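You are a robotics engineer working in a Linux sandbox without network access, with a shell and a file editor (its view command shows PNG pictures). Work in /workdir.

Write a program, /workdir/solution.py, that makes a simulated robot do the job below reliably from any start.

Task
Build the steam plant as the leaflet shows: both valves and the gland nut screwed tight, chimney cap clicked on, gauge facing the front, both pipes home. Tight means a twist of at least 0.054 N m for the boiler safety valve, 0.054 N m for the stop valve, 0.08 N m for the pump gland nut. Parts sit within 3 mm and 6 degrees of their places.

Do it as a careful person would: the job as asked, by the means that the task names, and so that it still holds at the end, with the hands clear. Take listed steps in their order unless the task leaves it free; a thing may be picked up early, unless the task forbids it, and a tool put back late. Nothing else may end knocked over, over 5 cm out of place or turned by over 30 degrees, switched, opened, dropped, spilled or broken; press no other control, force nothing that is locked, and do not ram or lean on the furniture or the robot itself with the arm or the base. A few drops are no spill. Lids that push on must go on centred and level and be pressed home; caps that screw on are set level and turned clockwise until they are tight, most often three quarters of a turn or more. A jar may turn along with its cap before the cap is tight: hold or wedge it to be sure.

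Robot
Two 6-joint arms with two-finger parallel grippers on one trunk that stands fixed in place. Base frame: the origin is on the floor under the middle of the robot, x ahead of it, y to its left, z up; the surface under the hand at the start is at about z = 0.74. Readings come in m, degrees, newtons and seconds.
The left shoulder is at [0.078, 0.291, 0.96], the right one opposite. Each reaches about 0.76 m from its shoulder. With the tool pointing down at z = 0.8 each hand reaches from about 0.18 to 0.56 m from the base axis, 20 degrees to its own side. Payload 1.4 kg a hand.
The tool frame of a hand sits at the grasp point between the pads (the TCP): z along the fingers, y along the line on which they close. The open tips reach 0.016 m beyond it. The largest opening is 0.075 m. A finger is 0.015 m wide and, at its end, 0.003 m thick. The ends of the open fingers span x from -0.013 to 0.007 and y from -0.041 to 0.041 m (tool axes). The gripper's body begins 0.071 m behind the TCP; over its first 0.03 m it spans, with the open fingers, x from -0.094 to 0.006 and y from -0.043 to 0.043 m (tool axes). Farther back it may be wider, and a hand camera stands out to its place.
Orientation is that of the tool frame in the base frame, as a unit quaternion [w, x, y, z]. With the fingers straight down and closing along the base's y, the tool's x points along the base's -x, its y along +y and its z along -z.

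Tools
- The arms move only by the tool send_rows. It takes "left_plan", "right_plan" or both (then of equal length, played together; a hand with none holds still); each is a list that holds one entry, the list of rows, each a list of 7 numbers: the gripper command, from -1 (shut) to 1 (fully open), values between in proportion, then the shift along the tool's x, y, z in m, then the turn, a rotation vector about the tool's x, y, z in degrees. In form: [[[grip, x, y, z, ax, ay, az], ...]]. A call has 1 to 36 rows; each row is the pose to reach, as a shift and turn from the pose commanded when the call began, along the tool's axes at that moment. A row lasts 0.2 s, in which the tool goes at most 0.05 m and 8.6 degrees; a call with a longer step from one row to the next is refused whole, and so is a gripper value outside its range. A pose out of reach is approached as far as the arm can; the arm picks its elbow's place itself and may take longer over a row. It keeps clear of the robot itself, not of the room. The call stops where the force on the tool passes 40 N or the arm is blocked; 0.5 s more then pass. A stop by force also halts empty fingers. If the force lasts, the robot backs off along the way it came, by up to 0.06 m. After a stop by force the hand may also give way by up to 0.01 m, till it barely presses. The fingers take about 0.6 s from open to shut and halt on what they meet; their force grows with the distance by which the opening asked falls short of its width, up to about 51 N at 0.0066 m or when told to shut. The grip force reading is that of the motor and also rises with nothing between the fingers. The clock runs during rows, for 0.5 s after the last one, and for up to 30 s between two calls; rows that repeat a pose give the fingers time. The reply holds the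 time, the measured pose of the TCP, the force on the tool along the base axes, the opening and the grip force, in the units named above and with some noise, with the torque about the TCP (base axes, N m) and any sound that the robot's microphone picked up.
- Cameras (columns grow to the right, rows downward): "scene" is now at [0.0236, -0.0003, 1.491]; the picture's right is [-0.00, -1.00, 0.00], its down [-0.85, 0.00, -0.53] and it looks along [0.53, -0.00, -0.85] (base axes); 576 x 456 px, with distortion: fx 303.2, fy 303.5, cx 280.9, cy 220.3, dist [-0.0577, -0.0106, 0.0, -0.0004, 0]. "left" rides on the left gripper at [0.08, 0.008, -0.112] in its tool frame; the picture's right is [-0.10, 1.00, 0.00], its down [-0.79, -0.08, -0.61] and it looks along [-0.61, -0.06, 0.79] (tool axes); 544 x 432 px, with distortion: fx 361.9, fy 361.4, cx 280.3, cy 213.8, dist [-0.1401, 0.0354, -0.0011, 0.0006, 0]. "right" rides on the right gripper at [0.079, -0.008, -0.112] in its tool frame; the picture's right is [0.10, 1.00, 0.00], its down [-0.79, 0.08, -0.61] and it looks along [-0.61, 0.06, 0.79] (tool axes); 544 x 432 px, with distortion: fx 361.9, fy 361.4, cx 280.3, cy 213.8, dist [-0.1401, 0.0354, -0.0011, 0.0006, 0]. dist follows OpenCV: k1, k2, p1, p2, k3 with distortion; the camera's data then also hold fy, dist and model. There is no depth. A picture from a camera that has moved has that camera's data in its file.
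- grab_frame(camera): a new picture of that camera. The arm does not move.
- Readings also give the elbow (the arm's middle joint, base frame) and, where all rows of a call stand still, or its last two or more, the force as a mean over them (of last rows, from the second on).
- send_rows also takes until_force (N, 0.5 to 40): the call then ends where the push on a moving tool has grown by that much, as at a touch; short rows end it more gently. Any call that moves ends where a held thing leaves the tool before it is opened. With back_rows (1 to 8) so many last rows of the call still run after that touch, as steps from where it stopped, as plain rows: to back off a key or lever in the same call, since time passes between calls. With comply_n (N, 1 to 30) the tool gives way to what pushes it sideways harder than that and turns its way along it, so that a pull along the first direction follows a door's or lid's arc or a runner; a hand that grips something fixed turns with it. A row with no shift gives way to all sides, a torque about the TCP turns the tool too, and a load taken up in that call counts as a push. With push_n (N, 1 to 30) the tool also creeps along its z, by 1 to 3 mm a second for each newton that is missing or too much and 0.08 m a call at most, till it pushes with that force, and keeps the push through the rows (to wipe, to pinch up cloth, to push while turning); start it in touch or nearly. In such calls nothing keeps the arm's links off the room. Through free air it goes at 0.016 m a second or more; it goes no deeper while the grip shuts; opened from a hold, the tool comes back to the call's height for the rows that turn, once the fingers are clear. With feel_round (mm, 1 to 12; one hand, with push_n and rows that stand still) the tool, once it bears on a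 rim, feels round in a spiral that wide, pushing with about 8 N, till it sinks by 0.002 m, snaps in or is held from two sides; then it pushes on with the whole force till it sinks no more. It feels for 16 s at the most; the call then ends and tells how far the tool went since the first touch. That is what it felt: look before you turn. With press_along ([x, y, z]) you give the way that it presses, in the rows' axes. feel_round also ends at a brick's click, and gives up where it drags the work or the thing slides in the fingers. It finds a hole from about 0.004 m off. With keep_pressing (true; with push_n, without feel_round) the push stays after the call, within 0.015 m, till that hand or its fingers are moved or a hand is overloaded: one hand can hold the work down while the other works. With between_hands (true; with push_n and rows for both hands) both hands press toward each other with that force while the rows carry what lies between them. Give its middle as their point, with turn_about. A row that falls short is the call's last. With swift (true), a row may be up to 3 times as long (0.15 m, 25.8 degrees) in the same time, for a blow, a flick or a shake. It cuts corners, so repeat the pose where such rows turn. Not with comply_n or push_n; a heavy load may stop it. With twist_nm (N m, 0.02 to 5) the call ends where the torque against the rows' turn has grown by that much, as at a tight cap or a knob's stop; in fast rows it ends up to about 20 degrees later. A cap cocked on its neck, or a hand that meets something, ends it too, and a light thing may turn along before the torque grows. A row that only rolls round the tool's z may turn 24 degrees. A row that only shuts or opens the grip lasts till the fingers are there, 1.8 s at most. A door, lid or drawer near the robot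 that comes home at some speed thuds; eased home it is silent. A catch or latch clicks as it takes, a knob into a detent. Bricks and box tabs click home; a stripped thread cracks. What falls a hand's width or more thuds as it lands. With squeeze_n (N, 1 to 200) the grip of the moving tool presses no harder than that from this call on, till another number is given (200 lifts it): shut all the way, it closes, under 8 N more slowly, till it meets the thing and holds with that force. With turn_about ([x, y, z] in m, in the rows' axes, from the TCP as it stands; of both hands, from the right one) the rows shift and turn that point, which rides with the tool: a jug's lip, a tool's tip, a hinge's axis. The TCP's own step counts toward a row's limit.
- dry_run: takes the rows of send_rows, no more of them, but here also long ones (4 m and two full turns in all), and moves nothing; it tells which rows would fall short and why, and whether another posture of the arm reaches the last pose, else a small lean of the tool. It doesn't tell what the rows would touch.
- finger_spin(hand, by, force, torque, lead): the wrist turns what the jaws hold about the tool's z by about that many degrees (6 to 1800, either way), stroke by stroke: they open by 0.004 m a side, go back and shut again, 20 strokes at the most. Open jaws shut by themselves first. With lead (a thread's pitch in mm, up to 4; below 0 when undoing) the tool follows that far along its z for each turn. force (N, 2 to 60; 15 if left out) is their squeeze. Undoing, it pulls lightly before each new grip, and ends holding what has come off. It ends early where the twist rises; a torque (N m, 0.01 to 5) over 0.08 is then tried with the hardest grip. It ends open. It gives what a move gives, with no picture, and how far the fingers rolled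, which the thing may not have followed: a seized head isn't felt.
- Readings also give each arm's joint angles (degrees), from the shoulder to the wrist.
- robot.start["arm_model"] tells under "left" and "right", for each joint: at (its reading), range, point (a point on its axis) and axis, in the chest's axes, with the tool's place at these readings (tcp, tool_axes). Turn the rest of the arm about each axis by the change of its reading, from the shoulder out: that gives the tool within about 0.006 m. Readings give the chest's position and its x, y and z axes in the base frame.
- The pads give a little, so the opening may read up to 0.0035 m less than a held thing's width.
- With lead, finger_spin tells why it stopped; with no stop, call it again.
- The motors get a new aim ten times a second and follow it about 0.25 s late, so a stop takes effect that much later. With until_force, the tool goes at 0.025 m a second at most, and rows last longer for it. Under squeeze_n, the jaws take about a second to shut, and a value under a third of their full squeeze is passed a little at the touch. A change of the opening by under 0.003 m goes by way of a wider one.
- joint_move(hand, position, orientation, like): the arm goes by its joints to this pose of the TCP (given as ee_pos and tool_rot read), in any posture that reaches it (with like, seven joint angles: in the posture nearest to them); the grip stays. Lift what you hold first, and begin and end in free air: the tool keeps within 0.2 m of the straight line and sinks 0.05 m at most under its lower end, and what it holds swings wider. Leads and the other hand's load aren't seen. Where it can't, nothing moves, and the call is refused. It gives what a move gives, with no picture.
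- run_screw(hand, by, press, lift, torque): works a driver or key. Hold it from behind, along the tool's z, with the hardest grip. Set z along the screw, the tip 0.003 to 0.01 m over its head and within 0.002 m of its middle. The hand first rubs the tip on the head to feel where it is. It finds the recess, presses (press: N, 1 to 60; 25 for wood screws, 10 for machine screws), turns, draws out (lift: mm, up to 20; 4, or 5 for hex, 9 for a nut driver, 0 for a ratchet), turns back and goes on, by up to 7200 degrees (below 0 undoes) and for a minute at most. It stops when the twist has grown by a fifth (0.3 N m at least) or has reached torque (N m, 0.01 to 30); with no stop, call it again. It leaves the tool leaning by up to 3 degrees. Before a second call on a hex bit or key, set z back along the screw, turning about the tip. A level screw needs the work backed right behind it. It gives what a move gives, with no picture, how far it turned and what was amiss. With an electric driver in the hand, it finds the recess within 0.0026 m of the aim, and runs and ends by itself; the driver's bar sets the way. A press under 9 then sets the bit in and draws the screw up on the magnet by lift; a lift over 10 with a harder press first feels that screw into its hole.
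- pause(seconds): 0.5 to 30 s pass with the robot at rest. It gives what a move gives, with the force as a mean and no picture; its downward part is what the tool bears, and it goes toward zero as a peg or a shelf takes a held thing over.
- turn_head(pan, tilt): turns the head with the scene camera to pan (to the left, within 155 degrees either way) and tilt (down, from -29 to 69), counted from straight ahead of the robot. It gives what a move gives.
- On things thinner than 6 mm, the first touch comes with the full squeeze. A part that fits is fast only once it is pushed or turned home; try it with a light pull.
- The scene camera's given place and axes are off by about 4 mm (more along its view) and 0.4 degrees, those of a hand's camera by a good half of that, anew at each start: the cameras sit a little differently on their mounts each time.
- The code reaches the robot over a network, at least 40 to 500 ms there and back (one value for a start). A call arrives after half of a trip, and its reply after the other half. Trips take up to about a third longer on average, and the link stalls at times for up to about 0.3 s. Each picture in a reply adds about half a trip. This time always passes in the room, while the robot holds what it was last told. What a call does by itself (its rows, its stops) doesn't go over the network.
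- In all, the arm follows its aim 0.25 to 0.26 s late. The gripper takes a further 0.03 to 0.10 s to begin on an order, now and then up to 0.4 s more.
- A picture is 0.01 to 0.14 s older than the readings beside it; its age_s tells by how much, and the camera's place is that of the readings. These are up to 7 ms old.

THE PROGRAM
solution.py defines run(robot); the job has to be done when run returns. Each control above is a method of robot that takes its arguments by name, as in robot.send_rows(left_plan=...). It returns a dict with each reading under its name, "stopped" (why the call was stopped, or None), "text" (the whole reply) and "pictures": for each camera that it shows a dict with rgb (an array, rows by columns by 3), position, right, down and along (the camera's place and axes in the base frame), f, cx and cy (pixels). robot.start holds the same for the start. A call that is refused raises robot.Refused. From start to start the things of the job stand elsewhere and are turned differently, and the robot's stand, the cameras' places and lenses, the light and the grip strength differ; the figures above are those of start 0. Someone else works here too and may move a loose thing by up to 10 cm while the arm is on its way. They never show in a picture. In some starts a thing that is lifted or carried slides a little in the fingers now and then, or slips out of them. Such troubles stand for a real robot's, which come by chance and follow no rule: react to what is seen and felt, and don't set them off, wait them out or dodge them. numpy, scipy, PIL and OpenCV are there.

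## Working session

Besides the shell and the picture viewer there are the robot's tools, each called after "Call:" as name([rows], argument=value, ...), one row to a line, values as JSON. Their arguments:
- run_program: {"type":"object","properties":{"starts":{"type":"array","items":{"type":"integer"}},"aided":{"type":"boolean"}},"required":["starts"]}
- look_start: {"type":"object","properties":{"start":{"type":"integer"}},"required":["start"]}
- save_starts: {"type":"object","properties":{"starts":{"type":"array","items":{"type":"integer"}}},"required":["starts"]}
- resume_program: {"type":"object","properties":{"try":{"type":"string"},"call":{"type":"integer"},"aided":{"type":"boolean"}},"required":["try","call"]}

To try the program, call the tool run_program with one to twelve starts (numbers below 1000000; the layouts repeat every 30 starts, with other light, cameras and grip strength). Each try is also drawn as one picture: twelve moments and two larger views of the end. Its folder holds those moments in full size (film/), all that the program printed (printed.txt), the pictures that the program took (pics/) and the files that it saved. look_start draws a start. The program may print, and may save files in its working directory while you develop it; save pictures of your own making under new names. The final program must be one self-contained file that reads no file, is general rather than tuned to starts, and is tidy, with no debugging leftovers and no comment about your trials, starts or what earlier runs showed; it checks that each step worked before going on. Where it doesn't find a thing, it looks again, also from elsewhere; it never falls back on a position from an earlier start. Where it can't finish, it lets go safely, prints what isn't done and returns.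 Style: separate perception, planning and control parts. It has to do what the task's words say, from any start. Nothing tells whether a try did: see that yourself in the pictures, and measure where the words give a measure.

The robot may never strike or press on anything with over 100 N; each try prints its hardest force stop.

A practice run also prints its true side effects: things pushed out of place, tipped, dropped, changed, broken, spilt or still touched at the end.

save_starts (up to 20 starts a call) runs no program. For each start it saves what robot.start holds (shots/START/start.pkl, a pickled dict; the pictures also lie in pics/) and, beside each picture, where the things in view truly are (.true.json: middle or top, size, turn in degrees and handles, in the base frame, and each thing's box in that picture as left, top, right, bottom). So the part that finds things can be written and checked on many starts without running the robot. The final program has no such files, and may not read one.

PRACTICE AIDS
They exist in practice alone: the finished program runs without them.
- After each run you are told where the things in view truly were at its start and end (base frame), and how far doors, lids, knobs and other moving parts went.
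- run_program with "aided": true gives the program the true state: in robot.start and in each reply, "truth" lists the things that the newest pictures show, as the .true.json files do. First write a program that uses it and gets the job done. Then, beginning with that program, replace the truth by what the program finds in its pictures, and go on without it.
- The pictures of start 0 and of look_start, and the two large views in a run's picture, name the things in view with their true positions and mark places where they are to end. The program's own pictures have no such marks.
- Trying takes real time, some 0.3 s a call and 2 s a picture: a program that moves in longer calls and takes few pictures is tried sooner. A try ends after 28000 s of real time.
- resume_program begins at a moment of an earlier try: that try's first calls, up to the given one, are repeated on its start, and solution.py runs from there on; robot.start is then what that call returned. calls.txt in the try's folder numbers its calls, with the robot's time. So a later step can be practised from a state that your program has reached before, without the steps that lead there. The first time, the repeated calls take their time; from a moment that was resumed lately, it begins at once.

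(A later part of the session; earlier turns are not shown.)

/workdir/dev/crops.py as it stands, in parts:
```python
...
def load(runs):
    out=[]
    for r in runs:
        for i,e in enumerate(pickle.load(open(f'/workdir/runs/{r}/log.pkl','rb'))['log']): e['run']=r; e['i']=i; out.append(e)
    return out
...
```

Call:
run_program(starts=[180,183,184,187,188,189,191,202,203,204,208,209])

```text
start 180: the program ran to its end; ended at 1393 s after 854 calls; force stops 0; side effects: none; picture: runs/032_start180/film.png
truly, at the start (base frame, m): gas burner middle [0.38, 0.395, 0.754], turned 16.0 degrees; firebox middle [0.475, 0.369, 0.775], turned -29.0 degrees; upright boiler middle [0.602, 0.37, 0.799], turned -64.0 degrees; tall chimney middle [0.576, 0.239, 0.786], turned -175.0 degrees; small boiler gauge middle [0.385, 0.085, 0.779], turned -90.0 degrees; feed pump middle [0.562, -0.228, 0.785], turned 144.0 degrees; pump ram middle [0.664, 0.023, 0.783], turned 2.0 degrees; copper feed tank middle [0.589, -0.338, 0.78], turned 82.0 degrees; water strainer middle [0.306, 0.065, 0.762], turned -92.0 degrees; feed tank lid middle [0.502, -0.418, 0.753], turned -87.0 degrees; wide copper pipe middle [0.385, 0.005, 0.782], turned -90.0 degrees; narrow copper pipe middle [0.385, -0.09, 0.776], turned -90.0 degrees; boiler safety valve middle [0.455, 0.22, 0.767], turned -90.0 degrees; stop valve middle [0.534, 0.24, 0.763], turned 108.0 degrees; copper chimney cap middle [0.385, 0.15, 0.757], turned -90.0 degrees; pump gland nut middle [0.38, -0.175, 0.757], turned -90.0 degrees
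truly, at the end (base frame, m): firebox middle [0.52, 0.115, 0.783], turned -91.0 degrees; upright boiler middle [0.52, 0.106, 0.852], turned -90.0 degrees; tall chimney middle [0.519, 0.115, 0.927], turned 168.0 degrees; small boiler gauge middle [0.483, 0.116, 0.897], turned -88.0 degrees; feed pump middle [0.52, 0.009, 0.793], turned -89.0 degrees; pump ram middle [0.52, 0.009, 0.83], turned -25.0 degrees; copper feed tank middle [0.52, -0.071, 0.788], turned -91.0 degrees; feed tank lid middle [0.52, -0.078, 0.821], turned -36.0 degrees; wide copper pipe middle [0.52, 0.053, 0.84], turned -90.0 degrees; narrow copper pipe middle [0.521, -0.028, 0.834], turned -91.0 degrees; boiler safety valve middle [0.52, 0.135, 0.909], turned -126.0 degrees; stop valve middle [0.52, 0.096, 0.908], turned 96.0 degrees; copper chimney cap middle [0.519, 0.115, 0.964], turned -88.0 degrees; pump gland nut middle [0.52, 0.009, 0.831], turned -58.0 degrees
trouble: the burner is not where it was
trouble: the narrow pipe has left the jaws
the steam plant is built

start 183: the program ran to its end; ended at 1296 s after 851 calls; force stops 0; side effects: none; picture: runs/032_start183/film.png
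truly, at the start (base frame, m): gas burner middle [0.312, 0.079, 0.749], turned -162.0 degrees; firebox middle [0.602, 0.362, 0.766], turned 81.0 degrees; upright boiler middle [0.619, 0.254, 0.799], turned 160.0 degrees; tall chimney middle [0.59, 0.17, 0.786], turned -95.0 degrees; small boiler gauge middle [0.403, 0.071, 0.756], turned -68.0 degrees; feed pump middle [0.499, -0.213, 0.785], turned 9.0 degrees; pump ram middle [0.453, -0.276, 0.758], turned -157.0 degrees; copper feed tank middle [0.654, -0.344, 0.777], turned -130.0 degrees; water strainer middle [0.452, -0.37, 0.771], turned 115.0 degrees; feed tank lid middle [0.533, -0.369, 0.762], turned 142.0 degrees; wide copper pipe middle [0.385, -0.045, 0.782], turned -90.0 degrees; narrow copper pipe middle [0.385, -0.14, 0.776], turned -90.0 degrees; boiler safety valve middle [0.463, 0.19, 0.764], turned 172.0 degrees; stop valve middle [0.52, 0.17, 0.763], turned -90.0 degrees; copper chimney cap middle [0.382, 0.102, 0.757], turned -90.0 degrees; pump gland nut middle [0.38, -0.225, 0.757], turned -90.0 degrees
truly, at the end (base frame, m): firebox middle [0.52, 0.065, 0.783], turned 90.0 degrees; upright boiler middle [0.52, 0.056, 0.852], turned -90.0 degrees; tall chimney middle [0.52, 0.065, 0.927], turned -120.0 degrees; small boiler gauge middle [0.483, 0.065, 0.897], turned -90.0 degrees; feed pump middle [0.52, -0.041, 0.793], turned 90.0 degrees; pump ram middle [0.52, -0.041, 0.83], turned 93.0 degrees; copper feed tank middle [0.52, -0.121, 0.788], turned -90.0 degrees; feed tank lid middle [0.52, -0.128, 0.821], turned -145.0 degrees; wide copper pipe middle [0.52, 0.003, 0.84], turned -90.0 degrees; narrow copper pipe middle [0.52, -0.079, 0.834], turned -90.0 degrees; boiler safety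 valve middle [0.52, 0.085, 0.909], turned 175.0 degrees; stop valve middle [0.52, 0.046, 0.908], turned -85.0 degrees; copper chimney cap middle [0.52, 0.065, 0.964], turned -83.0 degrees; pump gland nut middle [0.52, -0.041, 0.831], turned -55.0 degrees
trouble: the gauge lies otherwise than planned
trouble: the ram does not go in
the steam plant is built

start 184: the program ran to its end; ended at 1370 s after 926 calls; force stops 0; side effects: none; picture: runs/032_start184/film.png
truly, at the start (base frame, m): gas burner middle [0.362, -0.043, 0.749], turned -178.0 degrees; firebox middle [0.453, 0.456, 0.771], turned -76.0 degrees; upright boiler middle [0.603, 0.441, 0.798], turned -3.0 degrees; tall chimney middle [0.64, 0.27, 0.786], turned -95.0 degrees; small boiler gauge middle [0.453, 0.137, 0.776], turned -21.0 degrees; feed pump middle [0.597, -0.268, 0.785], turned -83.0 degrees; pump ram middle [0.515, -0.205, 0.758], turned 173.0 degrees; copper feed tank middle [0.694, -0.25, 0.779], turned 89.0 degrees; water strainer middle [0.387, -0.343, 0.762], turned -11.0 degrees; feed tank lid middle [0.364, -0.185, 0.758], turned 71.0 degrees; wide copper pipe middle [0.435, 0.055, 0.782], turned -90.0 degrees; narrow copper pipe middle [0.435, -0.04, 0.776], turned -90.0 degrees; boiler safety valve middle [0.51, 0.237, 0.757], turned 12.0 degrees; stop valve middle [0.57, 0.27, 0.763], turned -90.0 degrees; copper chimney cap middle [0.435, 0.2, 0.757], turned -90.0 degrees; pump gland nut middle [0.43, -0.125, 0.757], turned -90.0 degrees
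truly, at the end (base frame, m): firebox middle [0.57, 0.165, 0.783], turned -91.0 degrees; upright boiler middle [0.57, 0.156, 0.852], turned -91.0 degrees; tall chimney middle [0.57, 0.165, 0.927], turned -99.0 degrees; small boiler gauge middle [0.533, 0.165, 0.897], turned -89.0 degrees; feed pump middle [0.57, 0.059, 0.793], turned -90.0 degrees; pump ram middle [0.57, 0.058, 0.83], turned 160.0 degrees; copper feed tank middle [0.57, -0.021, 0.788], turned -90.0 degrees; feed tank lid middle [0.569, -0.028, 0.821], turned 76.0 degrees; wide copper pipe middle [0.57, 0.103, 0.84], turned -90.0 degrees; narrow copper pipe middle [0.57, 0.022, 0.834], turned -91.0 degrees; boiler safety valve middle [0.571, 0.184, 0.909], turned 99.0 degrees; stop valve middle [0.57, 0.145, 0.908], turned -93.0 degrees; copper chimney cap middle [0.57, 0.165, 0.964], turned -91.0 degrees; pump gland nut middle [0.57, 0.059, 0.831], turned -66.0 degrees
trouble: the lid lies otherwise than planned
the steam plant is built

start 187: the program ran to its end; ended at 1535 s after 803 calls; force stops 0; side effects: none; picture: runs/032_start187/film.png
truly, at the start (base frame, m): gas burner middle [0.276, 0.051, 0.755], turned -173.0 degrees; firebox middle [0.313, 0.376, 0.775], turned -5.0 degrees; upright boiler middle [0.414, 0.352, 0.799], turned 55.0 degrees; tall chimney middle [0.54, 0.22, 0.786], turned -95.0 degrees; small boiler gauge middle [0.335, 0.085, 0.779], turned -90.0 degrees; feed pump middle [0.603, 0.058, 0.782], turned 114.0 degrees; pump ram middle [0.38, -0.189, 0.758], turned 120.0 degrees; copper feed tank middle [0.544, -0.334, 0.78], turned -140.0 degrees; water strainer middle [0.351, -0.372, 0.762], turned 155.0 degrees; feed tank lid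 middle [0.276, -0.36, 0.754], turned -54.0 degrees; wide copper pipe middle [0.335, 0.005, 0.782], turned -90.0 degrees; narrow copper pipe middle [0.335, -0.09, 0.776], turned -90.0 degrees; boiler safety valve middle [0.405, 0.22, 0.767], turned -90.0 degrees; copper chimney cap middle [0.351, 0.157, 0.757], turned -157.0 degrees; pump gland nut middle [0.326, -0.164, 0.757], turned -171.0 degrees; steam plant board middle [0.435, 0.02, 0.757], turned -90.0 degrees
truly, at the end (base frame, m): firebox middle [0.47, 0.115, 0.783], turned -90.0 degrees; upright boiler middle [0.47, 0.106, 0.852], turned -90.0 degrees; tall chimney middle [0.47, 0.115, 0.927], turned -119.0 degrees; small boiler gauge middle [0.433, 0.115, 0.897], turned -90.0 degrees; feed pump middle [0.47, 0.009, 0.793], turned 89.0 degrees; pump ram middle [0.469, 0.009, 0.83], turned 122.0 degrees; copper feed tank middle [0.47, -0.07, 0.788], turned -90.0 degrees; feed tank lid middle [0.469, -0.077, 0.821], turned 57.0 degrees; wide copper pipe middle [0.47, 0.054, 0.84], turned -90.0 degrees; narrow copper pipe middle [0.469, -0.027, 0.834], turned -90.0 degrees; boiler safety valve middle [0.47, 0.135, 0.909], turned -87.0 degrees; stop valve middle [0.47, 0.096, 0.908], turned -81.0 degrees; copper chimney cap middle [0.47, 0.115, 0.964], turned -160.0 degrees; pump gland nut middle [0.47, 0.009, 0.831], turned -153.0 degrees
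trouble: the pump is not where it was
the steam plant is built

start 188: the program ran to its end; ended at 1560 s after 932 calls; force stops 0; side effects: none; picture: runs/032_start188/film.png
truly, at the start (base frame, m): gas burner middle [0.33, 0.363, 0.756], turned 18.0 degrees; firebox middle [0.628, 0.442, 0.775], turned 124.0 degrees; tall chimney middle [0.59, 0.37, 0.786], turned -95.0 degrees; small boiler gauge middle [0.442, 0.127, 0.761], turned 97.0 degrees; feed pump middle [0.662, -0.099, 0.781], turned -83.0 degrees; pump ram middle [0.602, 0.115, 0.758], turned 20.0 degrees; copper feed tank middle [0.487, -0.246, 0.771], turned -93.0 degrees; water strainer middle [0.451, -0.134, 0.771], turned 66.0 degrees; feed tank lid middle [0.35, -0.223, 0.753], turned -122.0 degrees; wide copper pipe middle [0.385, 0.155, 0.782], turned -90.0 degrees; narrow copper pipe middle [0.385, 0.06, 0.776], turned -90.0 degrees; boiler safety valve middle [0.455, 0.37, 0.767], turned -90.0 degrees; stop valve middle [0.504, 0.37, 0.763], turned 111.0 degrees; copper chimney cap middle [0.385, 0.3, 0.757], turned -90.0 degrees; pump gland nut middle [0.368, -0.037, 0.757], turned -92.0 degrees; steam plant board middle [0.485, 0.17, 0.757], turned -90.0 degrees
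truly, at the end (base frame, m): firebox middle [0.52, 0.265, 0.783], turned 90.0 degrees; upright boiler middle [0.52, 0.256, 0.852], turned -90.0 degrees; tall chimney middle [0.52, 0.265, 0.927], turned -114.0 degrees; small boiler gauge middle [0.483, 0.265, 0.897], turned -91.0 degrees; feed pump middle [0.52, 0.159, 0.793], turned -90.0 degrees; pump ram middle [0.52, 0.159, 0.83], turned 119.0 degrees; copper feed tank middle [0.52, 0.079, 0.788], turned -90.0 degrees; feed tank lid middle [0.519, 0.072, 0.821], turned -84.0 degrees; wide copper pipe middle [0.52, 0.203, 0.84], turned -90.0 degrees; narrow copper pipe middle [0.52, 0.122, 0.834], turned -90.0 degrees; boiler safety valve middle [0.52, 0.284, 0.909], turned -134.0 degrees; stop valve middle [0.52, 0.245, 0.908], turned 138.0 degrees; copper chimney cap middle [0.52, 0.265, 0.964], turned -88.0 degrees; pump gland nut middle [0.52, 0.159, 0.831], turned -39.0 degrees
trouble: the burner lies otherwise than planned
trouble: the burner is not where it was
trouble: the gauge lies otherwise than planned
trouble: the gland nut is not where it was
trouble: the jaws missed the lid
trouble: the jaws missed the lid
trouble: the ram is not where it was
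the steam plant is built

start 189: the program ran to its end; ended at 241 s after 124 calls; force stops 0; side effects: none; picture: runs/032_start189/film.png
truly, at the start (base frame, m): gas burner middle [0.373, -0.049, 0.758], turned -176.0 degrees; firebox middle [0.291, 0.359, 0.775], turned -121.0 degrees; upright boiler middle [0.482, 0.337, 0.799], turned 88.0 degrees; tall chimney middle [0.54, 0.27, 0.786], turned -95.0 degrees; small boiler gauge middle [0.335, 0.135, 0.779], turned -90.0 degrees; feed pump middle [0.379, -0.414, 0.776], turned -129.0 degrees; pump ram middle [0.291, -0.006, 0.755], turned -52.0 degrees; copper feed tank middle [0.419, -0.211, 0.78], turned 3.0 degrees; water strainer middle [0.408, -0.339, 0.762], turned 23.0 degrees; feed tank lid middle [0.266, -0.226, 0.758], turned 49.0 degrees; wide copper pipe middle [0.335, 0.055, 0.782], turned -90.0 degrees; narrow copper pipe middle [0.335, -0.04, 0.776], turned -90.0 degrees; boiler safety valve middle [0.405, 0.27, 0.767], turned -90.0 degrees; stop valve middle [0.482, 0.251, 0.763], turned 37.0 degrees; copper chimney cap middle [0.335, 0.2, 0.757], turned -90.0 degrees; pump gland nut middle [0.346, -0.121, 0.757], turned 129.0 degrees
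truly, at the end (base frame, m): gas burner middle [0.47, 0.165, 0.766], turned 173.0 degrees; firebox middle [0.47, 0.165, 0.783], turned -90.0 degrees; upright boiler middle [0.482, 0.337, 0.799], turned 88.0 degrees; tall chimney middle [0.54, 0.27, 0.786], turned -95.0 degrees; small boiler gauge middle [0.335, 0.135, 0.779], turned -90.0 degrees; feed pump middle [0.379, -0.414, 0.776], turned -129.0 degrees; pump ram middle [0.291, -0.006, 0.755], turned -53.0 degrees; copper feed tank middle [0.419, -0.211, 0.78], turned 3.0 degrees; water strainer middle [0.408, -0.339, 0.762], turned 23.0 degrees; feed tank lid middle [0.266, -0.226, 0.758], turned 49.0 degrees; wide copper pipe middle [0.335, 0.055, 0.782], turned -90.0 degrees; narrow copper pipe middle [0.335, -0.04, 0.776], turned -90.0 degrees; boiler safety valve middle [0.405, 0.27, 0.767], turned -90.0 degrees; stop valve middle [0.482, 0.251, 0.763], turned 37.0 degrees; copper chimney cap middle [0.335, 0.2, 0.757], turned -90.0 degrees; pump gland nut middle [0.346, -0.121, 0.757], turned 129.0 degrees
trouble: the boiler is not where it was
trouble: no clear path for the left arm
trouble: no clear path for the left arm
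trouble: no clear path for the left arm
trouble: the boiler could not be fitted
trouble: no clear path for the left arm
not fitted: boiler, safety valve, stop valve, gauge, chimney, cap, tank, pump, strainer, gland nut, lid, ram, wide pipe, narrow pipe

start 191: the program ran to its end; ended at 1666 s after 1070 calls; force stops 0; side effects: none; picture: runs/032_start191/film.png
truly, at the start (base frame, m): gas burner middle [0.416, 0.106, 0.749], turned -89.0 degrees; firebox middle [0.516, 0.331, 0.775], turned -161.0 degrees; upright boiler middle [0.635, 0.349, 0.799], turned 161.0 degrees; tall chimney middle [0.69, 0.22, 0.786], turned -95.0 degrees; small boiler gauge middle [0.485, 0.085, 0.779], turned -90.0 degrees; feed pump middle [0.411, -0.228, 0.781], turned -90.0 degrees; pump ram middle [0.602, -0.287, 0.758], turned 75.0 degrees; copper feed tank middle [0.616, -0.186, 0.78], turned -99.0 degrees; water strainer middle [0.514, -0.278, 0.771], turned 160.0 degrees; feed tank lid middle [0.466, -0.37, 0.753], turned 6.0 degrees; wide copper pipe middle [0.485, 0.005, 0.782], turned -90.0 degrees; narrow copper pipe middle [0.485, -0.09, 0.776], turned -90.0 degrees; boiler safety valve middle [0.555, 0.22, 0.767], turned -90.0 degrees; stop valve middle [0.637, 0.236, 0.763], turned -52.0 degrees; copper chimney cap middle [0.485, 0.15, 0.757], turned -90.0 degrees; pump gland nut middle [0.48, -0.175, 0.757], turned -90.0 degrees
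truly, at the end (base frame, m): firebox middle [0.62, 0.115, 0.783], turned 89.0 degrees; upright boiler middle [0.62, 0.106, 0.852], turned -90.0 degrees; tall chimney middle [0.62, 0.115, 0.927], turned -95.0 degrees; small boiler gauge middle [0.583, 0.115, 0.897], turned -88.0 degrees; feed pump middle [0.62, 0.009, 0.793], turned -91.0 degrees; pump ram middle [0.62, 0.008, 0.83], turned 159.0 degrees; copper feed tank middle [0.62, -0.071, 0.788], turned -89.0 degrees; feed tank lid middle [0.619, -0.078, 0.821], turned 40.0 degrees; wide copper pipe middle [0.62, 0.053, 0.84], turned -90.0 degrees; narrow copper pipe middle [0.619, -0.028, 0.834], turned -90.0 degrees; boiler safety valve middle [0.62, 0.134, 0.909], turned -90.0 degrees; stop valve middle [0.62, 0.095, 0.908], turned -49.0 degrees; copper chimney cap middle [0.62, 0.115, 0.964], turned -90.0 degrees; pump gland nut middle [0.62, 0.009, 0.831], turned -71.0 degrees
trouble: the firebox is not where it was
trouble: the firebox has left the jaws
trouble: the ram is not where it was
the steam plant is built

start 202: the program ran to its end; ended at 1603 s after 851 calls; force stops 0; side effects: none; picture: runs/032_start202/film.png
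truly, at the start (base frame, m): gas burner middle [0.684, 0.146, 0.758], turned 120.0 degrees; firebox middle [0.6, 0.468, 0.771], turned 8.0 degrees; upright boiler middle [0.439, 0.379, 0.799], turned 123.0 degrees; tall chimney middle [0.64, 0.27, 0.786], turned -95.0 degrees; small boiler gauge middle [0.448, 0.119, 0.776], turned -17.0 degrees; feed pump middle [0.53, -0.241, 0.785], turned 99.0 degrees; pump ram middle [0.47, -0.022, 0.758], turned 28.0 degrees; copper feed tank middle [0.53, -0.136, 0.78], turned 21.0 degrees; water strainer middle [0.36, -0.32, 0.762], turned -37.0 degrees; feed tank lid middle [0.363, -0.218, 0.754], turned 152.0 degrees; wide copper pipe middle [0.435, 0.055, 0.782], turned -90.0 degrees; narrow copper pipe middle [0.435, -0.04, 0.776], turned -90.0 degrees; boiler safety valve middle [0.505, 0.27, 0.767], turned -90.0 degrees; stop valve middle [0.57, 0.27, 0.763], turned -90.0 degrees; copper chimney cap middle [0.435, 0.2, 0.757], turned -90.0 degrees; pump gland nut middle [0.456, -0.137, 0.757], turned 122.0 degrees
truly, at the end (base frame, m): firebox middle [0.569, 0.165, 0.783], turned -91.0 degrees; upright boiler middle [0.569, 0.156, 0.852], turned -91.0 degrees; tall chimney middle [0.569, 0.165, 0.927], turned -113.0 degrees; small boiler gauge middle [0.532, 0.166, 0.897], turned -89.0 degrees; feed pump middle [0.569, 0.059, 0.793], turned 90.0 degrees; pump ram middle [0.569, 0.059, 0.83], turned 109.0 degrees; copper feed tank middle [0.569, -0.02, 0.788], turned -90.0 degrees; feed tank lid middle [0.569, -0.028, 0.821], turned 168.0 degrees; wide copper pipe middle [0.568, 0.103, 0.84], turned -89.0 degrees; narrow copper pipe middle [0.569, 0.022, 0.834], turned -90.0 degrees; boiler safety valve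 middle [0.57, 0.184, 0.909], turned -95.0 degrees; stop valve middle [0.569, 0.145, 0.908], turned -94.0 degrees; copper chimney cap middle [0.569, 0.165, 0.964], turned -98.0 degrees; pump gland nut middle [0.569, 0.059, 0.831], turned 172.0 degrees
the steam plant is built

start 203: the program ran to its end; ended at 1238 s after 777 calls; force stops 0; side effects: none; picture: runs/032_start203/film.png
truly, at the start (base frame, m): gas burner middle [0.312, 0.115, 0.749], turned 84.0 degrees; firebox middle [0.372, 0.368, 0.775], turned -35.0 degrees; upright boiler middle [0.518, 0.41, 0.794], turned -118.0 degrees; tall chimney middle [0.59, 0.22, 0.786], turned -95.0 degrees; small boiler gauge middle [0.385, 0.085, 0.779], turned -90.0 degrees; feed pump middle [0.523, -0.399, 0.776], turned 7.0 degrees; pump ram middle [0.397, -0.136, 0.758], turned 89.0 degrees; copper feed tank middle [0.631, -0.332, 0.78], turned 39.0 degrees; water strainer middle [0.578, -0.207, 0.771], turned 104.0 degrees; feed tank lid middle [0.406, -0.41, 0.753], turned -25.0 degrees; wide copper pipe middle [0.385, 0.005, 0.782], turned -90.0 degrees; narrow copper pipe middle [0.385, -0.09, 0.776], turned -90.0 degrees; boiler safety valve middle [0.455, 0.22, 0.767], turned -90.0 degrees; stop valve middle [0.517, 0.236, 0.763], turned 126.0 degrees; copper chimney cap middle [0.385, 0.15, 0.757], turned -90.0 degrees; pump gland nut middle [0.38, -0.175, 0.757], turned -90.0 degrees
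truly, at the end (base frame, m): firebox middle [0.52, 0.115, 0.783], turned -90.0 degrees; upright boiler middle [0.52, 0.106, 0.852], turned -90.0 degrees; tall chimney middle [0.52, 0.115, 0.927], turned -101.0 degrees; small boiler gauge middle [0.483, 0.116, 0.897], turned -90.0 degrees; feed pump middle [0.52, 0.009, 0.793], turned 89.0 degrees; pump ram middle [0.52, 0.009, 0.83], turned 125.0 degrees; copper feed tank middle [0.52, -0.071, 0.788], turned -90.0 degrees; feed tank lid middle [0.52, -0.078, 0.821], turned 21.0 degrees; wide copper pipe middle [0.52, 0.053, 0.84], turned -90.0 degrees; narrow copper pipe middle [0.52, -0.029, 0.834], turned -90.0 degrees; boiler safety valve middle [0.52, 0.135, 0.909], turned -109.0 degrees; stop valve middle [0.52, 0.096, 0.908], turned 125.0 degrees; copper chimney cap middle [0.52, 0.115, 0.964], turned -76.0 degrees; pump gland nut middle [0.52, 0.009, 0.831], turned -103.0 degrees
trouble: the pump is not where it was
the steam plant is built

start 204: the program ran to its end; ended at 1414 s after 841 calls; force stops 0; side effects: none; picture: runs/032_start204/film.png
truly, at the start (base frame, m): gas burner middle [0.277, 0.284, 0.755], turned 106.0 degrees; firebox middle [0.329, 0.446, 0.772], turned 45.0 degrees; upright boiler middle [0.518, 0.416, 0.799], turned 175.0 degrees; tall chimney middle [0.54, 0.27, 0.786], turned -95.0 degrees; small boiler gauge middle [0.335, 0.135, 0.779], turned -90.0 degrees; feed pump middle [0.42, -0.367, 0.776], turned 96.0 degrees; pump ram middle [0.603, 0.031, 0.749], turned 6.0 degrees; copper feed tank middle [0.543, -0.322, 0.771], turned -39.0 degrees; water strainer middle [0.549, -0.002, 0.771], turned -53.0 degrees; feed tank lid middle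 [0.298, -0.379, 0.753], turned 143.0 degrees; wide copper pipe middle [0.335, 0.055, 0.782], turned -90.0 degrees; narrow copper pipe middle [0.335, -0.04, 0.776], turned -90.0 degrees; boiler safety valve middle [0.416, 0.304, 0.757], turned 179.0 degrees; stop valve middle [0.47, 0.27, 0.763], turned -90.0 degrees; copper chimney cap middle [0.335, 0.2, 0.757], turned -90.0 degrees; pump gland nut middle [0.314, -0.139, 0.757], turned 40.0 degrees
truly, at the end (base frame, m): firebox middle [0.47, 0.165, 0.783], turned 90.0 degrees; upright boiler middle [0.47, 0.156, 0.852], turned -90.0 degrees; tall chimney middle [0.47, 0.165, 0.927], turned -109.0 degrees; small boiler gauge middle [0.433, 0.165, 0.897], turned -90.0 degrees; feed pump middle [0.47, 0.059, 0.793], turned 90.0 degrees; pump ram middle [0.47, 0.059, 0.83], turned 48.0 degrees; copper feed tank middle [0.47, -0.021, 0.788], turned -90.0 degrees; feed tank lid middle [0.47, -0.028, 0.821], turned -131.0 degrees; wide copper pipe middle [0.47, 0.103, 0.84], turned -90.0 degrees; narrow copper pipe middle [0.47, 0.022, 0.834], turned -91.0 degrees; boiler safety valve middle [0.47, 0.184, 0.909], turned 120.0 degrees; stop valve middle [0.47, 0.145, 0.908], turned -69.0 degrees; copper chimney cap middle [0.47, 0.165, 0.964], turned -83.0 degrees; pump gland nut middle [0.47, 0.059, 0.831], turned 117.0 degrees
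trouble: the safety valve has left the jaws
trouble: the tank has shifted in the jaws
trouble: the gland nut is not where it was
the steam plant is built

start 208: the program ran to its end; ended at 996 s after 606 calls; force stops 0; side effects: sp strainer on the floor; picture: runs/032_start208/film.png
truly, at the start (base frame, m): gas burner middle [0.379, 0.109, 0.758], turned 95.0 degrees; firebox middle [0.308, 0.544, 0.773], turned -3.0 degrees; upright boiler middle [0.526, 0.516, 0.799], turned -60.0 degrees; tall chimney middle [0.54, 0.37, 0.786], turned -95.0 degrees; small boiler gauge middle [0.335, 0.235, 0.779], turned -90.0 degrees; feed pump middle [0.265, 0.013, 0.782], turned 100.0 degrees; pump ram middle [0.255, -0.119, 0.783], turned -34.0 degrees; copper feed tank middle [0.597, -0.182, 0.778], turned 179.0 degrees; water strainer middle [0.611, 0.088, 0.749], turned -87.0 degrees; feed tank lid middle [0.453, -0.132, 0.762], turned -115.0 degrees; wide copper pipe middle [0.335, 0.155, 0.782], turned -90.0 degrees; narrow copper pipe middle [0.335, 0.06, 0.776], turned -90.0 degrees; boiler safety valve middle [0.405, 0.37, 0.767], turned -90.0 degrees; stop valve middle [0.457, 0.378, 0.763], turned -7.0 degrees; copper chimney cap middle [0.335, 0.3, 0.757], turned -90.0 degrees; pump gland nut middle [0.33, -0.025, 0.757], turned -90.0 degrees
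truly, at the end (base frame, m): firebox middle [0.47, 0.265, 0.783], turned -91.0 degrees; upright boiler middle [0.469, 0.257, 0.852], turned -91.0 degrees; tall chimney middle [0.469, 0.265, 0.927], turned -98.0 degrees; small boiler gauge middle [0.433, 0.266, 0.897], turned -90.0 degrees; feed pump middle [0.47, 0.16, 0.793], turned 90.0 degrees; pump ram middle [0.255, -0.119, 0.783], turned -34.0 degrees; copper feed tank middle [0.47, 0.08, 0.788], turned -90.0 degrees; feed tank lid middle [0.453, -0.132, 0.762], turned -115.0 degrees; wide copper pipe middle [0.335, 0.155, 0.782], turned -90.0 degrees; narrow copper pipe middle [0.335, 0.06, 0.776], turned -90.0 degrees; boiler safety valve middle [0.47, 0.285, 0.909], turned -118.0 degrees; stop valve middle [0.469, 0.246, 0.908], turned -25.0 degrees; copper chimney cap middle [0.469, 0.265, 0.964], turned -102.0 degrees; pump gland nut middle [0.33, -0.025, 0.757], turned -90.0 degrees
trouble: the strainer is not where it was
trouble: the strainer lies otherwise than planned
trouble: the strainer has shifted in the jaws
trouble: the strainer is not where it was
trouble: the strainer is nowhere to be seen
trouble: the strainer is nowhere to be seen
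trouble: the strainer is nowhere to be seen
trouble: the strainer could not be fitted
not fitted: strainer, gland nut, lid, ram, wide pipe, narrow pipe

start 209: the program ran to its end; ended at 1621 s after 919 calls; force stops 0; side effects: none; picture: runs/032_start209/film.png
truly, at the start (base frame, m): gas burner middle [0.512, 0.514, 0.749], turned 123.0 degrees; firebox middle [0.386, 0.454, 0.775], turned -131.0 degrees; tall chimney middle [0.577, 0.331, 0.786], turned 162.0 degrees; small boiler gauge middle [0.334, 0.175, 0.756], turned -77.0 degrees; feed pump middle [0.65, 0.02, 0.783], turned 92.0 degrees; pump ram middle [0.6, -0.154, 0.758], turned 148.0 degrees; copper feed tank middle [0.605, -0.269, 0.776], turned 156.0 degrees; water strainer middle [0.314, -0.056, 0.762], turned 175.0 degrees; feed tank lid middle [0.316, 0.085, 0.758], turned -5.0 degrees; wide copper pipe middle [0.385, 0.105, 0.782], turned -90.0 degrees; narrow copper pipe middle [0.385, 0.01, 0.776], turned -90.0 degrees; boiler safety valve middle [0.455, 0.32, 0.767], turned -90.0 degrees; stop valve middle [0.52, 0.32, 0.763], turned -90.0 degrees; copper chimney cap middle [0.385, 0.25, 0.757], turned -90.0 degrees; pump gland nut middle [0.368, -0.065, 0.757], turned -138.0 degrees; steam plant board middle [0.485, 0.12, 0.757], turned -90.0 degrees
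truly, at the end (base frame, m): firebox middle [0.519, 0.216, 0.783], turned -90.0 degrees; upright boiler middle [0.518, 0.207, 0.852], turned -91.0 degrees; tall chimney middle [0.519, 0.216, 0.927], turned 154.0 degrees; small boiler gauge middle [0.482, 0.216, 0.897], turned -92.0 degrees; feed pump middle [0.519, 0.109, 0.793], turned 90.0 degrees; pump ram middle [0.519, 0.109, 0.83], turned 123.0 degrees; copper feed tank middle [0.519, 0.03, 0.788], turned -90.0 degrees; feed tank lid middle [0.519, 0.023, 0.821], turned 24.0 degrees; wide copper pipe middle [0.518, 0.153, 0.84], turned -89.0 degrees; narrow copper pipe middle [0.518, 0.073, 0.834], turned -90.0 degrees; boiler safety valve middle [0.519, 0.235, 0.909], turned -170.0 degrees; stop valve middle [0.518, 0.196, 0.908], turned -63.0 degrees; copper chimney cap middle [0.519, 0.216, 0.964], turned -78.0 degrees; pump gland nut middle [0.519, 0.109, 0.831], turned -81.0 degrees
trouble: the gauge lies otherwise than planned
trouble: the gauge lies otherwise than planned
trouble: the gauge lies otherwise than planned
trouble: the gauge has shifted in the jaws
trouble: the gauge has shifted in the jaws
the steam plant is built
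```

```bash
cd /workdir; cp solution.py /tmp/sol_032.py; cat runs/032_start189/calls.txt | sed -n 80,130p | tr '\n' ';'; ls runs/032_start189/pics | tail -30; cat dev/pic.py
```

```text
80 143.4 s send_rows;81 145.2 s send_rows;82 148.8 s send_rows;83 148.9 s grab_frame;84 149.2 s grab_frame;85 152.0 s send_rows;86 153.0 s send_rows;87 154.1 s send_rows;88 155.2 s send_rows;89 156.4 s send_rows;90 161.1 s send_rows;91 163.7 s send_rows;92 164.8 s send_rows;93 164.9 s grab_frame;94 165.2 s grab_frame;95 166.6 s send_rows;96 167.7 s send_rows;97 168.9 s send_rows;98 170.2 s send_rows;99 170.4 s grab_frame;100 170.7 s grab_frame;101 175.3 s send_rows;102 175.5 s grab_frame;103 177.4 s send_rows;104 177.6 s grab_frame;105 182.5 s send_rows;106 182.6 s grab_frame;107 187.2 s send_rows;108 187.4 s grab_frame;109 192.6 s send_rows;110 195.2 s send_rows;111 202.8 s send_rows;112 203.0 s grab_frame;113 207.8 s send_rows;114 207.9 s grab_frame;115 213.0 s send_rows;116 215.6 s send_rows;117 223.1 s send_rows;118 223.3 s grab_frame;119 228.1 s send_rows;120 228.2 s grab_frame;121 233.3 s send_rows;122 235.6 s send_rows;123 238.4 s send_rows;124 241.1 s send_rows;091_left.json
091_left.png
100_left.json
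100_left.png
101_right.json
101_right.png
112_left.json
112_left.png
113_right.json
113_right.png
118_left.json
118_left.png
119_right.json
119_right.png
122_left.json
122_left.png
124_left.json
124_left.png
126_right.json
126_right.png
129_right.json
129_right.png
134_right.json
134_right.png
136_right.json
136_right.png
141_right.json
141_right.png
144_right.json
144_right.png
import cv2,numpy as np,sys,glob
run=sys.argv[1]
grabs=[int(l.split()[0].strip(':.')) for l in open(f'/workdir/runs/{run}/calls.txt') if 'grab_frame' in l]
files=sorted((f for f in glob.glob(f'/workdir/runs/{run}/pics/*.png') if '/000_' not in f),key=lambda f:int(f.split('/')[-1].split('_')[0]))
m=dict(zip(grabs,files)); a=[]
for n in sys.argv[2:]:
    i=cv2.resize(cv2.imread(m[int(n)]),(544,432)); cv2.putText(i,n+' '+m[int(n)].split('_')[-1][:-4],(5,20),0,.6,(255,0,0),2); a.append(i)
n=min(3,len(a)); a+=[a[0]*0]*(-len(a)%n)
cv2.imwrite('/tmp/v.jpg',np.vstack([np.hstack(a[i:i+n]) for i in range(0,len(a),n)]))
```

View /workdir/runs/032_start189/film.png

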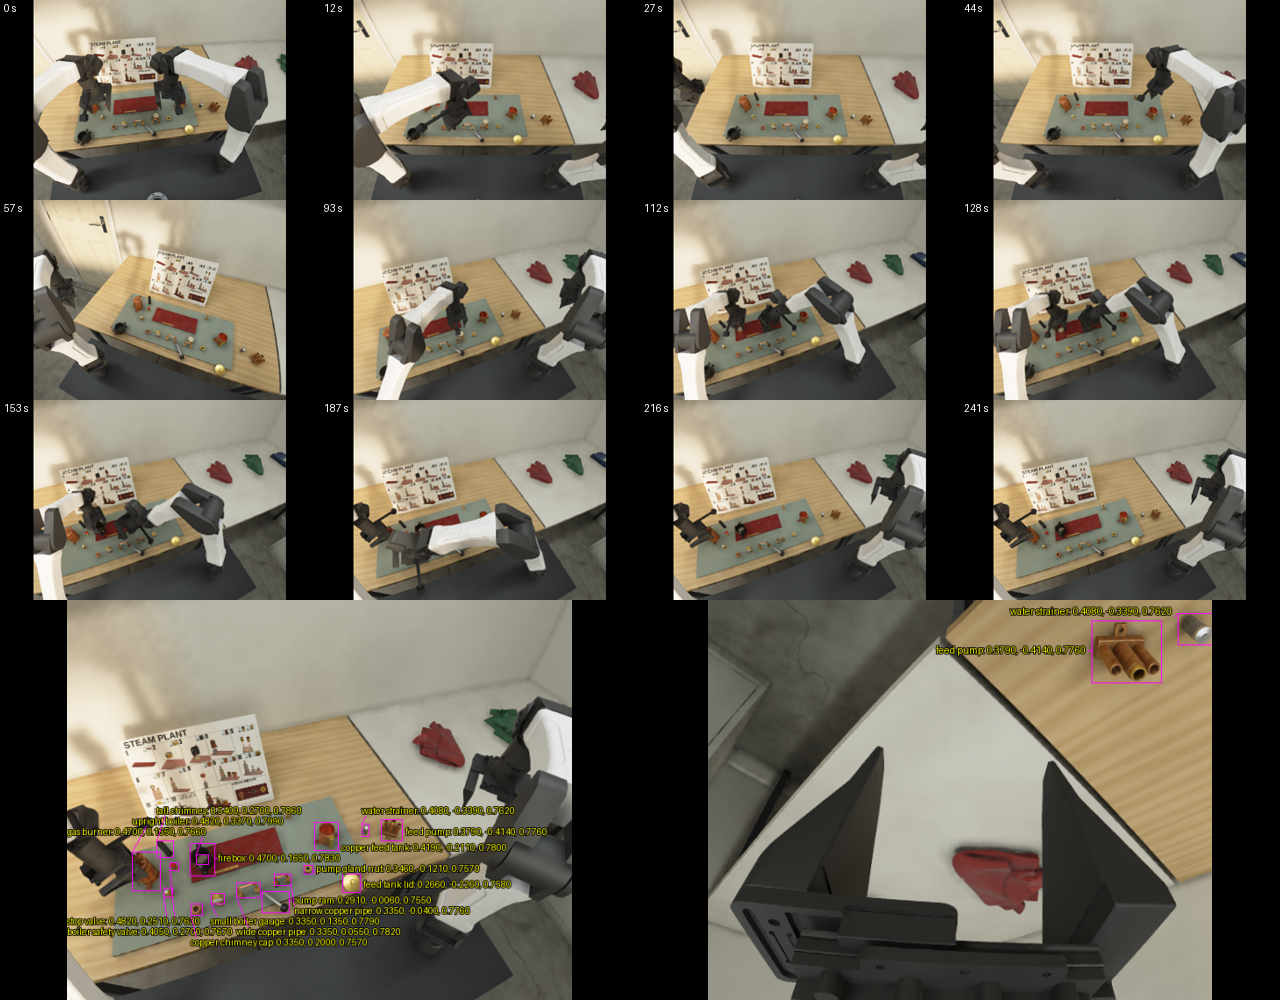

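```bash
cd /workdir && cat src/32_space.py
```

```text
# =============================================================================
# Planning: free space and paths
# =============================================================================

CELL = 1.5 * MM
MAP_LOW, MAP_SIZE = np.array([0.15, -0.75]), np.array([620, 1040])
MARGINS = np.array([0, 1, 2, 4, 8, 14]) * CELL
TRANSIT_MARGIN, CRUISE, LOADED_CRUISE = MARGINS[-1], 0.1, 0.05
FINGERS = {side: finger_shape(side) for side in (1, -1)}
SLIDERS = {side: slider_shape(side) for side in (1, -1)}
PALM, CAMERA = palm_shape(), camera_shape()
LINK_RADII = np.array([70, 70, 70, 55, 58, 58, 58, 65]) * MM
GRIPPER_BALLS = np.array([(-44, 0, -166, 68), (-44, 0, -125, 45), (-70, 30, -78, 36), (-70, -30, -78, 36),
                          (-15, 30, -78, 42), (-15, -30, -78, 42), (-25, 0, -35, 45), (0, 0, -5, 38),
                          (40, 0, -118, 15), (87, 0, -121, 22)]) * MM
FOREARM_BALLS = slice(4, 9)
ARM_GAP, STAND_GAP = 42 * MM, 9 * MM


def thinned(points, step):
    return points[np.unique(np.floor(points / step), axis=0, return_index=True)[1]]


def padded(shape):
    return thinned(shape.skin + 4 * MM * shape.skin_normal, 14 * MM)


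FINGER_CLOUD = np.vstack([FINGERS[1].hull, thinned(FINGERS[1].edges[FINGERS[1].edges[:, 2] > -0.01, :3], 2.5 * MM),
                          thinned(FINGERS[1].skin[FINGERS[1].skin[:, 2] > -0.02], 6 * MM),
                          thinned(FINGERS[1].skin[FINGERS[1].skin[:, 2] <= -0.02], 10 * MM)])
PAD_CLOUD = np.vstack([thinned(FINGER_CLOUD[FINGER_CLOUD[:, 2] > -0.02], 6 * MM),
                       thinned(FINGER_CLOUD[(FINGER_CLOUD[:, 2] <= -0.02) & (FINGER_CLOUD[:, 1] < MM)], 12 * MM)])
PALM_CLOUD, CAMERA_CLOUD, SLIDER_CLOUD = padded(PALM), padded(CAMERA), padded(SLIDERS[1])


def gripper_cloud(model, opening):
    """Points on the gripper and its camera, in the tool frame."""
    half = np.vstack([FINGER_CLOUD, SLIDER_CLOUD[SLIDER_CLOUD[:, 1] > 0]]) + Y_AXIS * opening / 2
    return np.vstack([half, half * [1, -1, 1], PALM_CLOUD, carry(model.mount, CAMERA_CLOUD)])


def swept_fingers(opening, new_opening):
    """Points that the fingers pass as the jaws move, in the tool frame."""
    half = np.vstack([PAD_CLOUD + Y_AXIS * width / 2 for width in np.linspace(opening, new_opening, 6)])
    return np.vstack([half, half * [1, -1, 1]])


def solid_cloud(model, opening):
    """Points on the gripper and between its fingers, in the tool frame."""
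    return np.vstack([gripper_cloud(model, opening), swept_fingers(0, opening)])


def gripper_balls(tools):
    return GRIPPER_BALLS[:, :3] @ np.swapaxes(tools[..., :3, :3], -1, -2) + tools[..., None, :3, 3]


def arm_balls(model, angles):
    """Centres and radii of balls that enclose an arm."""
    tool, places, _ = model.chain(angles)
    links = [places[..., i, :] * (1 - share) + places[..., i + 1, :] * share
             for i in (1, 2) for share in (0.25, 0.5, 0.75, 1)]
    return np.concatenate([np.stack(links, -2), gripper_balls(tool)], -2), np.r_[LINK_RADII, GRIPPER_BALLS[:, 3]]


def stand_gap(model, tools):
    """The least distance between a gripper and the robot's stand: its plate and the arm's column."""
    x, y, z = np.moveaxis(gripper_balls(tools) - model.base[:3, 3], -1, 0)
    plate = np.hypot((x - 0.1).clip(0), (z + 0.098).clip(0))
    column = np.sqrt(x ** 2 + y ** 2 + (z + 0.035).clip(0) ** 2) - 0.085
    return (np.minimum(plate, column) - GRIPPER_BALLS[:, 3]).min(-1)


def arm_gap(model, angles, other_model, other_angles):
    """The least distance between two arms."""
    (ours, our_radii), (theirs, their_radii) = arm_balls(model, angles), arm_balls(other_model, other_angles)
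    apart = np.linalg.norm(ours[..., None, :] - theirs, axis=-1)
    return (apart - our_radii[:, None] - their_radii).min((-1, -2))


class Space:
    """Height maps of the things on the table, grown by each of the margins."""

    def __init__(self, scene, without=(), also=()):
        self.things = [scene.leaflet, *scene.holders, *also]
        self.things += [body for body in scene.parts.values() if body not in without]
        pins = BEDPLATE.skin[BEDPLATE.skin[:, 2] > 8 * MM]
        points = np.vstack([carry(body.world, body.shape.skin) for body in self.things]
                           + [carry(scene.bedplate.world, pins)])
        self.tall = cKDTree(thinned(points[points[:, 2] > BOARD_TOP + 40 * MM], 6 * MM))
        heights = np.zeros(MAP_SIZE, np.float32)
        np.maximum.at(heights.reshape(-1), self.cells(points), points[:, 2])
        self.maps = []
        for step in np.round(np.diff(MARGINS) / CELL).astype(int):
            disc = cv2.getStructuringElement(cv2.MORPH_ELLIPSE, (2 * step + 1,) * 2)
            heights = cv2.dilate(heights, disc) + np.float32(step * CELL)
            self.maps.append(heights.reshape(-1))
        grid = np.stack(np.meshgrid(*map(np.arange, MAP_SIZE // 2), indexing="ij"), -1) * 2 * CELL
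        floor = cv2.dilate(np.float32(scene.ground(grid + MAP_LOW + CELL)), np.ones((3, 3)))
        self.floor = np.kron(floor, np.ones((2, 2), np.float32)).reshape(-1)

    @staticmethod
    def cells(points):
        row, column = (np.int32((points[..., i] - MAP_LOW[i]) / CELL).clip(0, MAP_SIZE[i] - 1) for i in (0, 1))
        return row * MAP_SIZE[1] + column

    def measure(self, poses, cloud):
        """For each pose of a point cloud, the margin it keeps from things and its height over the floor."""
        margins, heights = [np.zeros(0)], [np.zeros(0)]
        for first in range(0, len(poses), 300):
            batch = np.float32(poses[first:first + 300])
            points = np.float32(cloud) @ np.swapaxes(batch[:, :3, :3], 1, 2) + batch[:, None, :3, 3]
            cells, z = self.cells(points).reshape(-1), points[..., 2].reshape(-1)
            level, near = np.full(len(batch), len(self.maps)), np.arange(len(z))
            for i in reversed(range(len(self.maps))):
                near = near[z[near] < self.maps[i][cells[near]]]
                level[near // len(cloud)] = i
            margins.append(MARGINS[level])
            heights.append((z - self.floor[cells]).reshape(len(batch), -1).min(1))
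        return np.concatenate(margins), np.concatenate(heights)

    def room(self, poses, cloud):
        return np.minimum(*self.measure(poses, cloud))

    def forearm_gap(self, model, angles):
        """The least distance between an arm's forearm or wrist and the tall things."""
        centres, radii = arm_balls(model, angles)
        apart = self.tall.query(centres[..., FOREARM_BALLS, :], distance_upper_bound=0.12)[0]
        return (apart - radii[FOREARM_BALLS]).min(-1)


def fine_path(corners, step=1.5 * DEG):
    return np.vstack([corners[0]] + [np.linspace(a, b, int(abs(b - a).max() / step) + 2)[1:]
                                     for a, b in zip(corners, corners[1:])])


def plan_path(space, model, start, goal, clouds, other_model, other_angles, cruise, berth, detours):
    """Joint angles that lead from start to goal clear of things and of the other arm, or None.

    The margins grow with the distance from either end, up to the share berth of the usual ones."""
    ends = np.array([start, goal])
    end_tools = model.tool(ends)
    at_ends = [np.array(space.measure(end_tools, cloud)) - MM for cloud in clouds]
    least_gap = min(ARM_GAP, arm_gap(model, ends, other_model, other_angles).min() - 5 * MM)
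    least_stand_gap = min(STAND_GAP, stand_gap(model, end_tools).min() - 3 * MM)
    least_forearm_gap = min(10 * MM, space.forearm_gap(model, ends).min() - 3 * MM)

    def clear(corners):
        path = fine_path(corners)
        tools = model.tool(path)
        apart = tools[:, None, :3, 3] - end_tools[:, :3, 3]
        away = np.linalg.norm(apart, axis=2) + 0.1 * abs(path[:, None] - ends).max(2) - 0.02
        aside = np.linalg.norm(apart[..., :2], axis=2) - 0.04
        for cloud, (end_room, end_height) in zip(clouds, at_ends):
            room, height = space.measure(tools, cloud)
            least_room = berth * (end_room + 0.2 * away.clip(0)).min(1).clip(max=TRANSIT_MARGIN - MM)
            least_height = np.minimum(end_height, 0.7 * berth * end_height) + 0.6 * berth * aside.clip(0)
            if (room < least_room).any() or (height <= least_height.min(1).clip(max=berth * cruise)).any():
                return False
        return (stand_gap(model, tools).min() > least_stand_gap
                and space.forearm_gap(model, path).min() > least_forearm_gap
                and arm_gap(model, path, other_model, other_angles).min() > least_gap)

    def raised(angles, tool):
        """The arm lifted straight up, or by its shoulder, and drawn in by its elbow."""
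        options = [model.solve(shift(z=up) @ tool) for up in (0.03, 0.07, 0.12)]
        options += [angles + np.array([0, -up - pull, pull, -0.3 * pull, 0, 0]) * DEG
                    for up, pull in ((5, 0), (10, 0), (18, 0), (28, 0), (8, 15), (15, 25), (25, 30))]
        return [via for via in options if model.leeway(via) > DEG and clear([angles, via])] + [angles]

    def allowed(via):
        x, _, z = model.tool(via)[:3, 3]
        return model.leeway(via) > DEG and x > 0.2 and z < 1.15

    def effort(corners):
        """Short ways are best, and low ones, where a load would not fall far."""
        top = model.tool(fine_path(corners, 10 * DEG))[:, 2, 3].max()
        return abs(np.diff(corners, axis=0)[:, :4]).max(1).sum() + 8 * top

    trees = [[[end, via] for via in raised(end, tool)] for end, tool in zip(ends, end_tools)]
    return connect(trees, clear, allowed, effort, detours)


def connect(trees, clear, allowed, effort, detours):
    """Joins two trees of branches by a clear line, growing them at random till there is one."""
    for out, back in sorted(itertools.product(*trees), key=lambda pair: effort(pair[0] + pair[1][::-1])):
        if clear([out[-1], back[-1]]):
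            return fine_path(out + back[::-1])
    rng = np.random.default_rng(0)
    for side in (0, 1) * detours:
        branch = trees[side][rng.integers(len(trees[side]))]
        via = branch[-1] + rng.normal([0, -8, 3, 0, 0, 0], 15) * DEG
        if allowed(via) and clear([branch[-1], via]):
            trees[side].append(branch + [via])
            nearest = min(trees[1 - side], key=lambda other: abs(other[-1] - via)[:4].sum())
            if clear([via, nearest[-1]]):
                return fine_path((branch + [via] + nearest[::-1])[::-1 if side else 1])
    return None
```

```bash
cd /workdir && python3 dev/pic.py 032_start189 102 104 106 108 112 114; for f in runs/032_start189/pics/12[24]_left.json; do python3 -c "
import json;d=json.load(open('$f'));print({k:v for k,v in d.items() if k in ('position','along','right')})"; done
```

```text
{'position': [0.5162, 0.2527, 1.0015], 'right': [-0.9243, -0.3802, 0.0342], 'along': [-0.2532, 0.5437, -0.8001]}
{'position': [0.5141, 0.2525, 0.9401], 'right': [-0.9238, -0.381, 0.0361], 'along': [-0.2551, 0.5425, -0.8004]}
```

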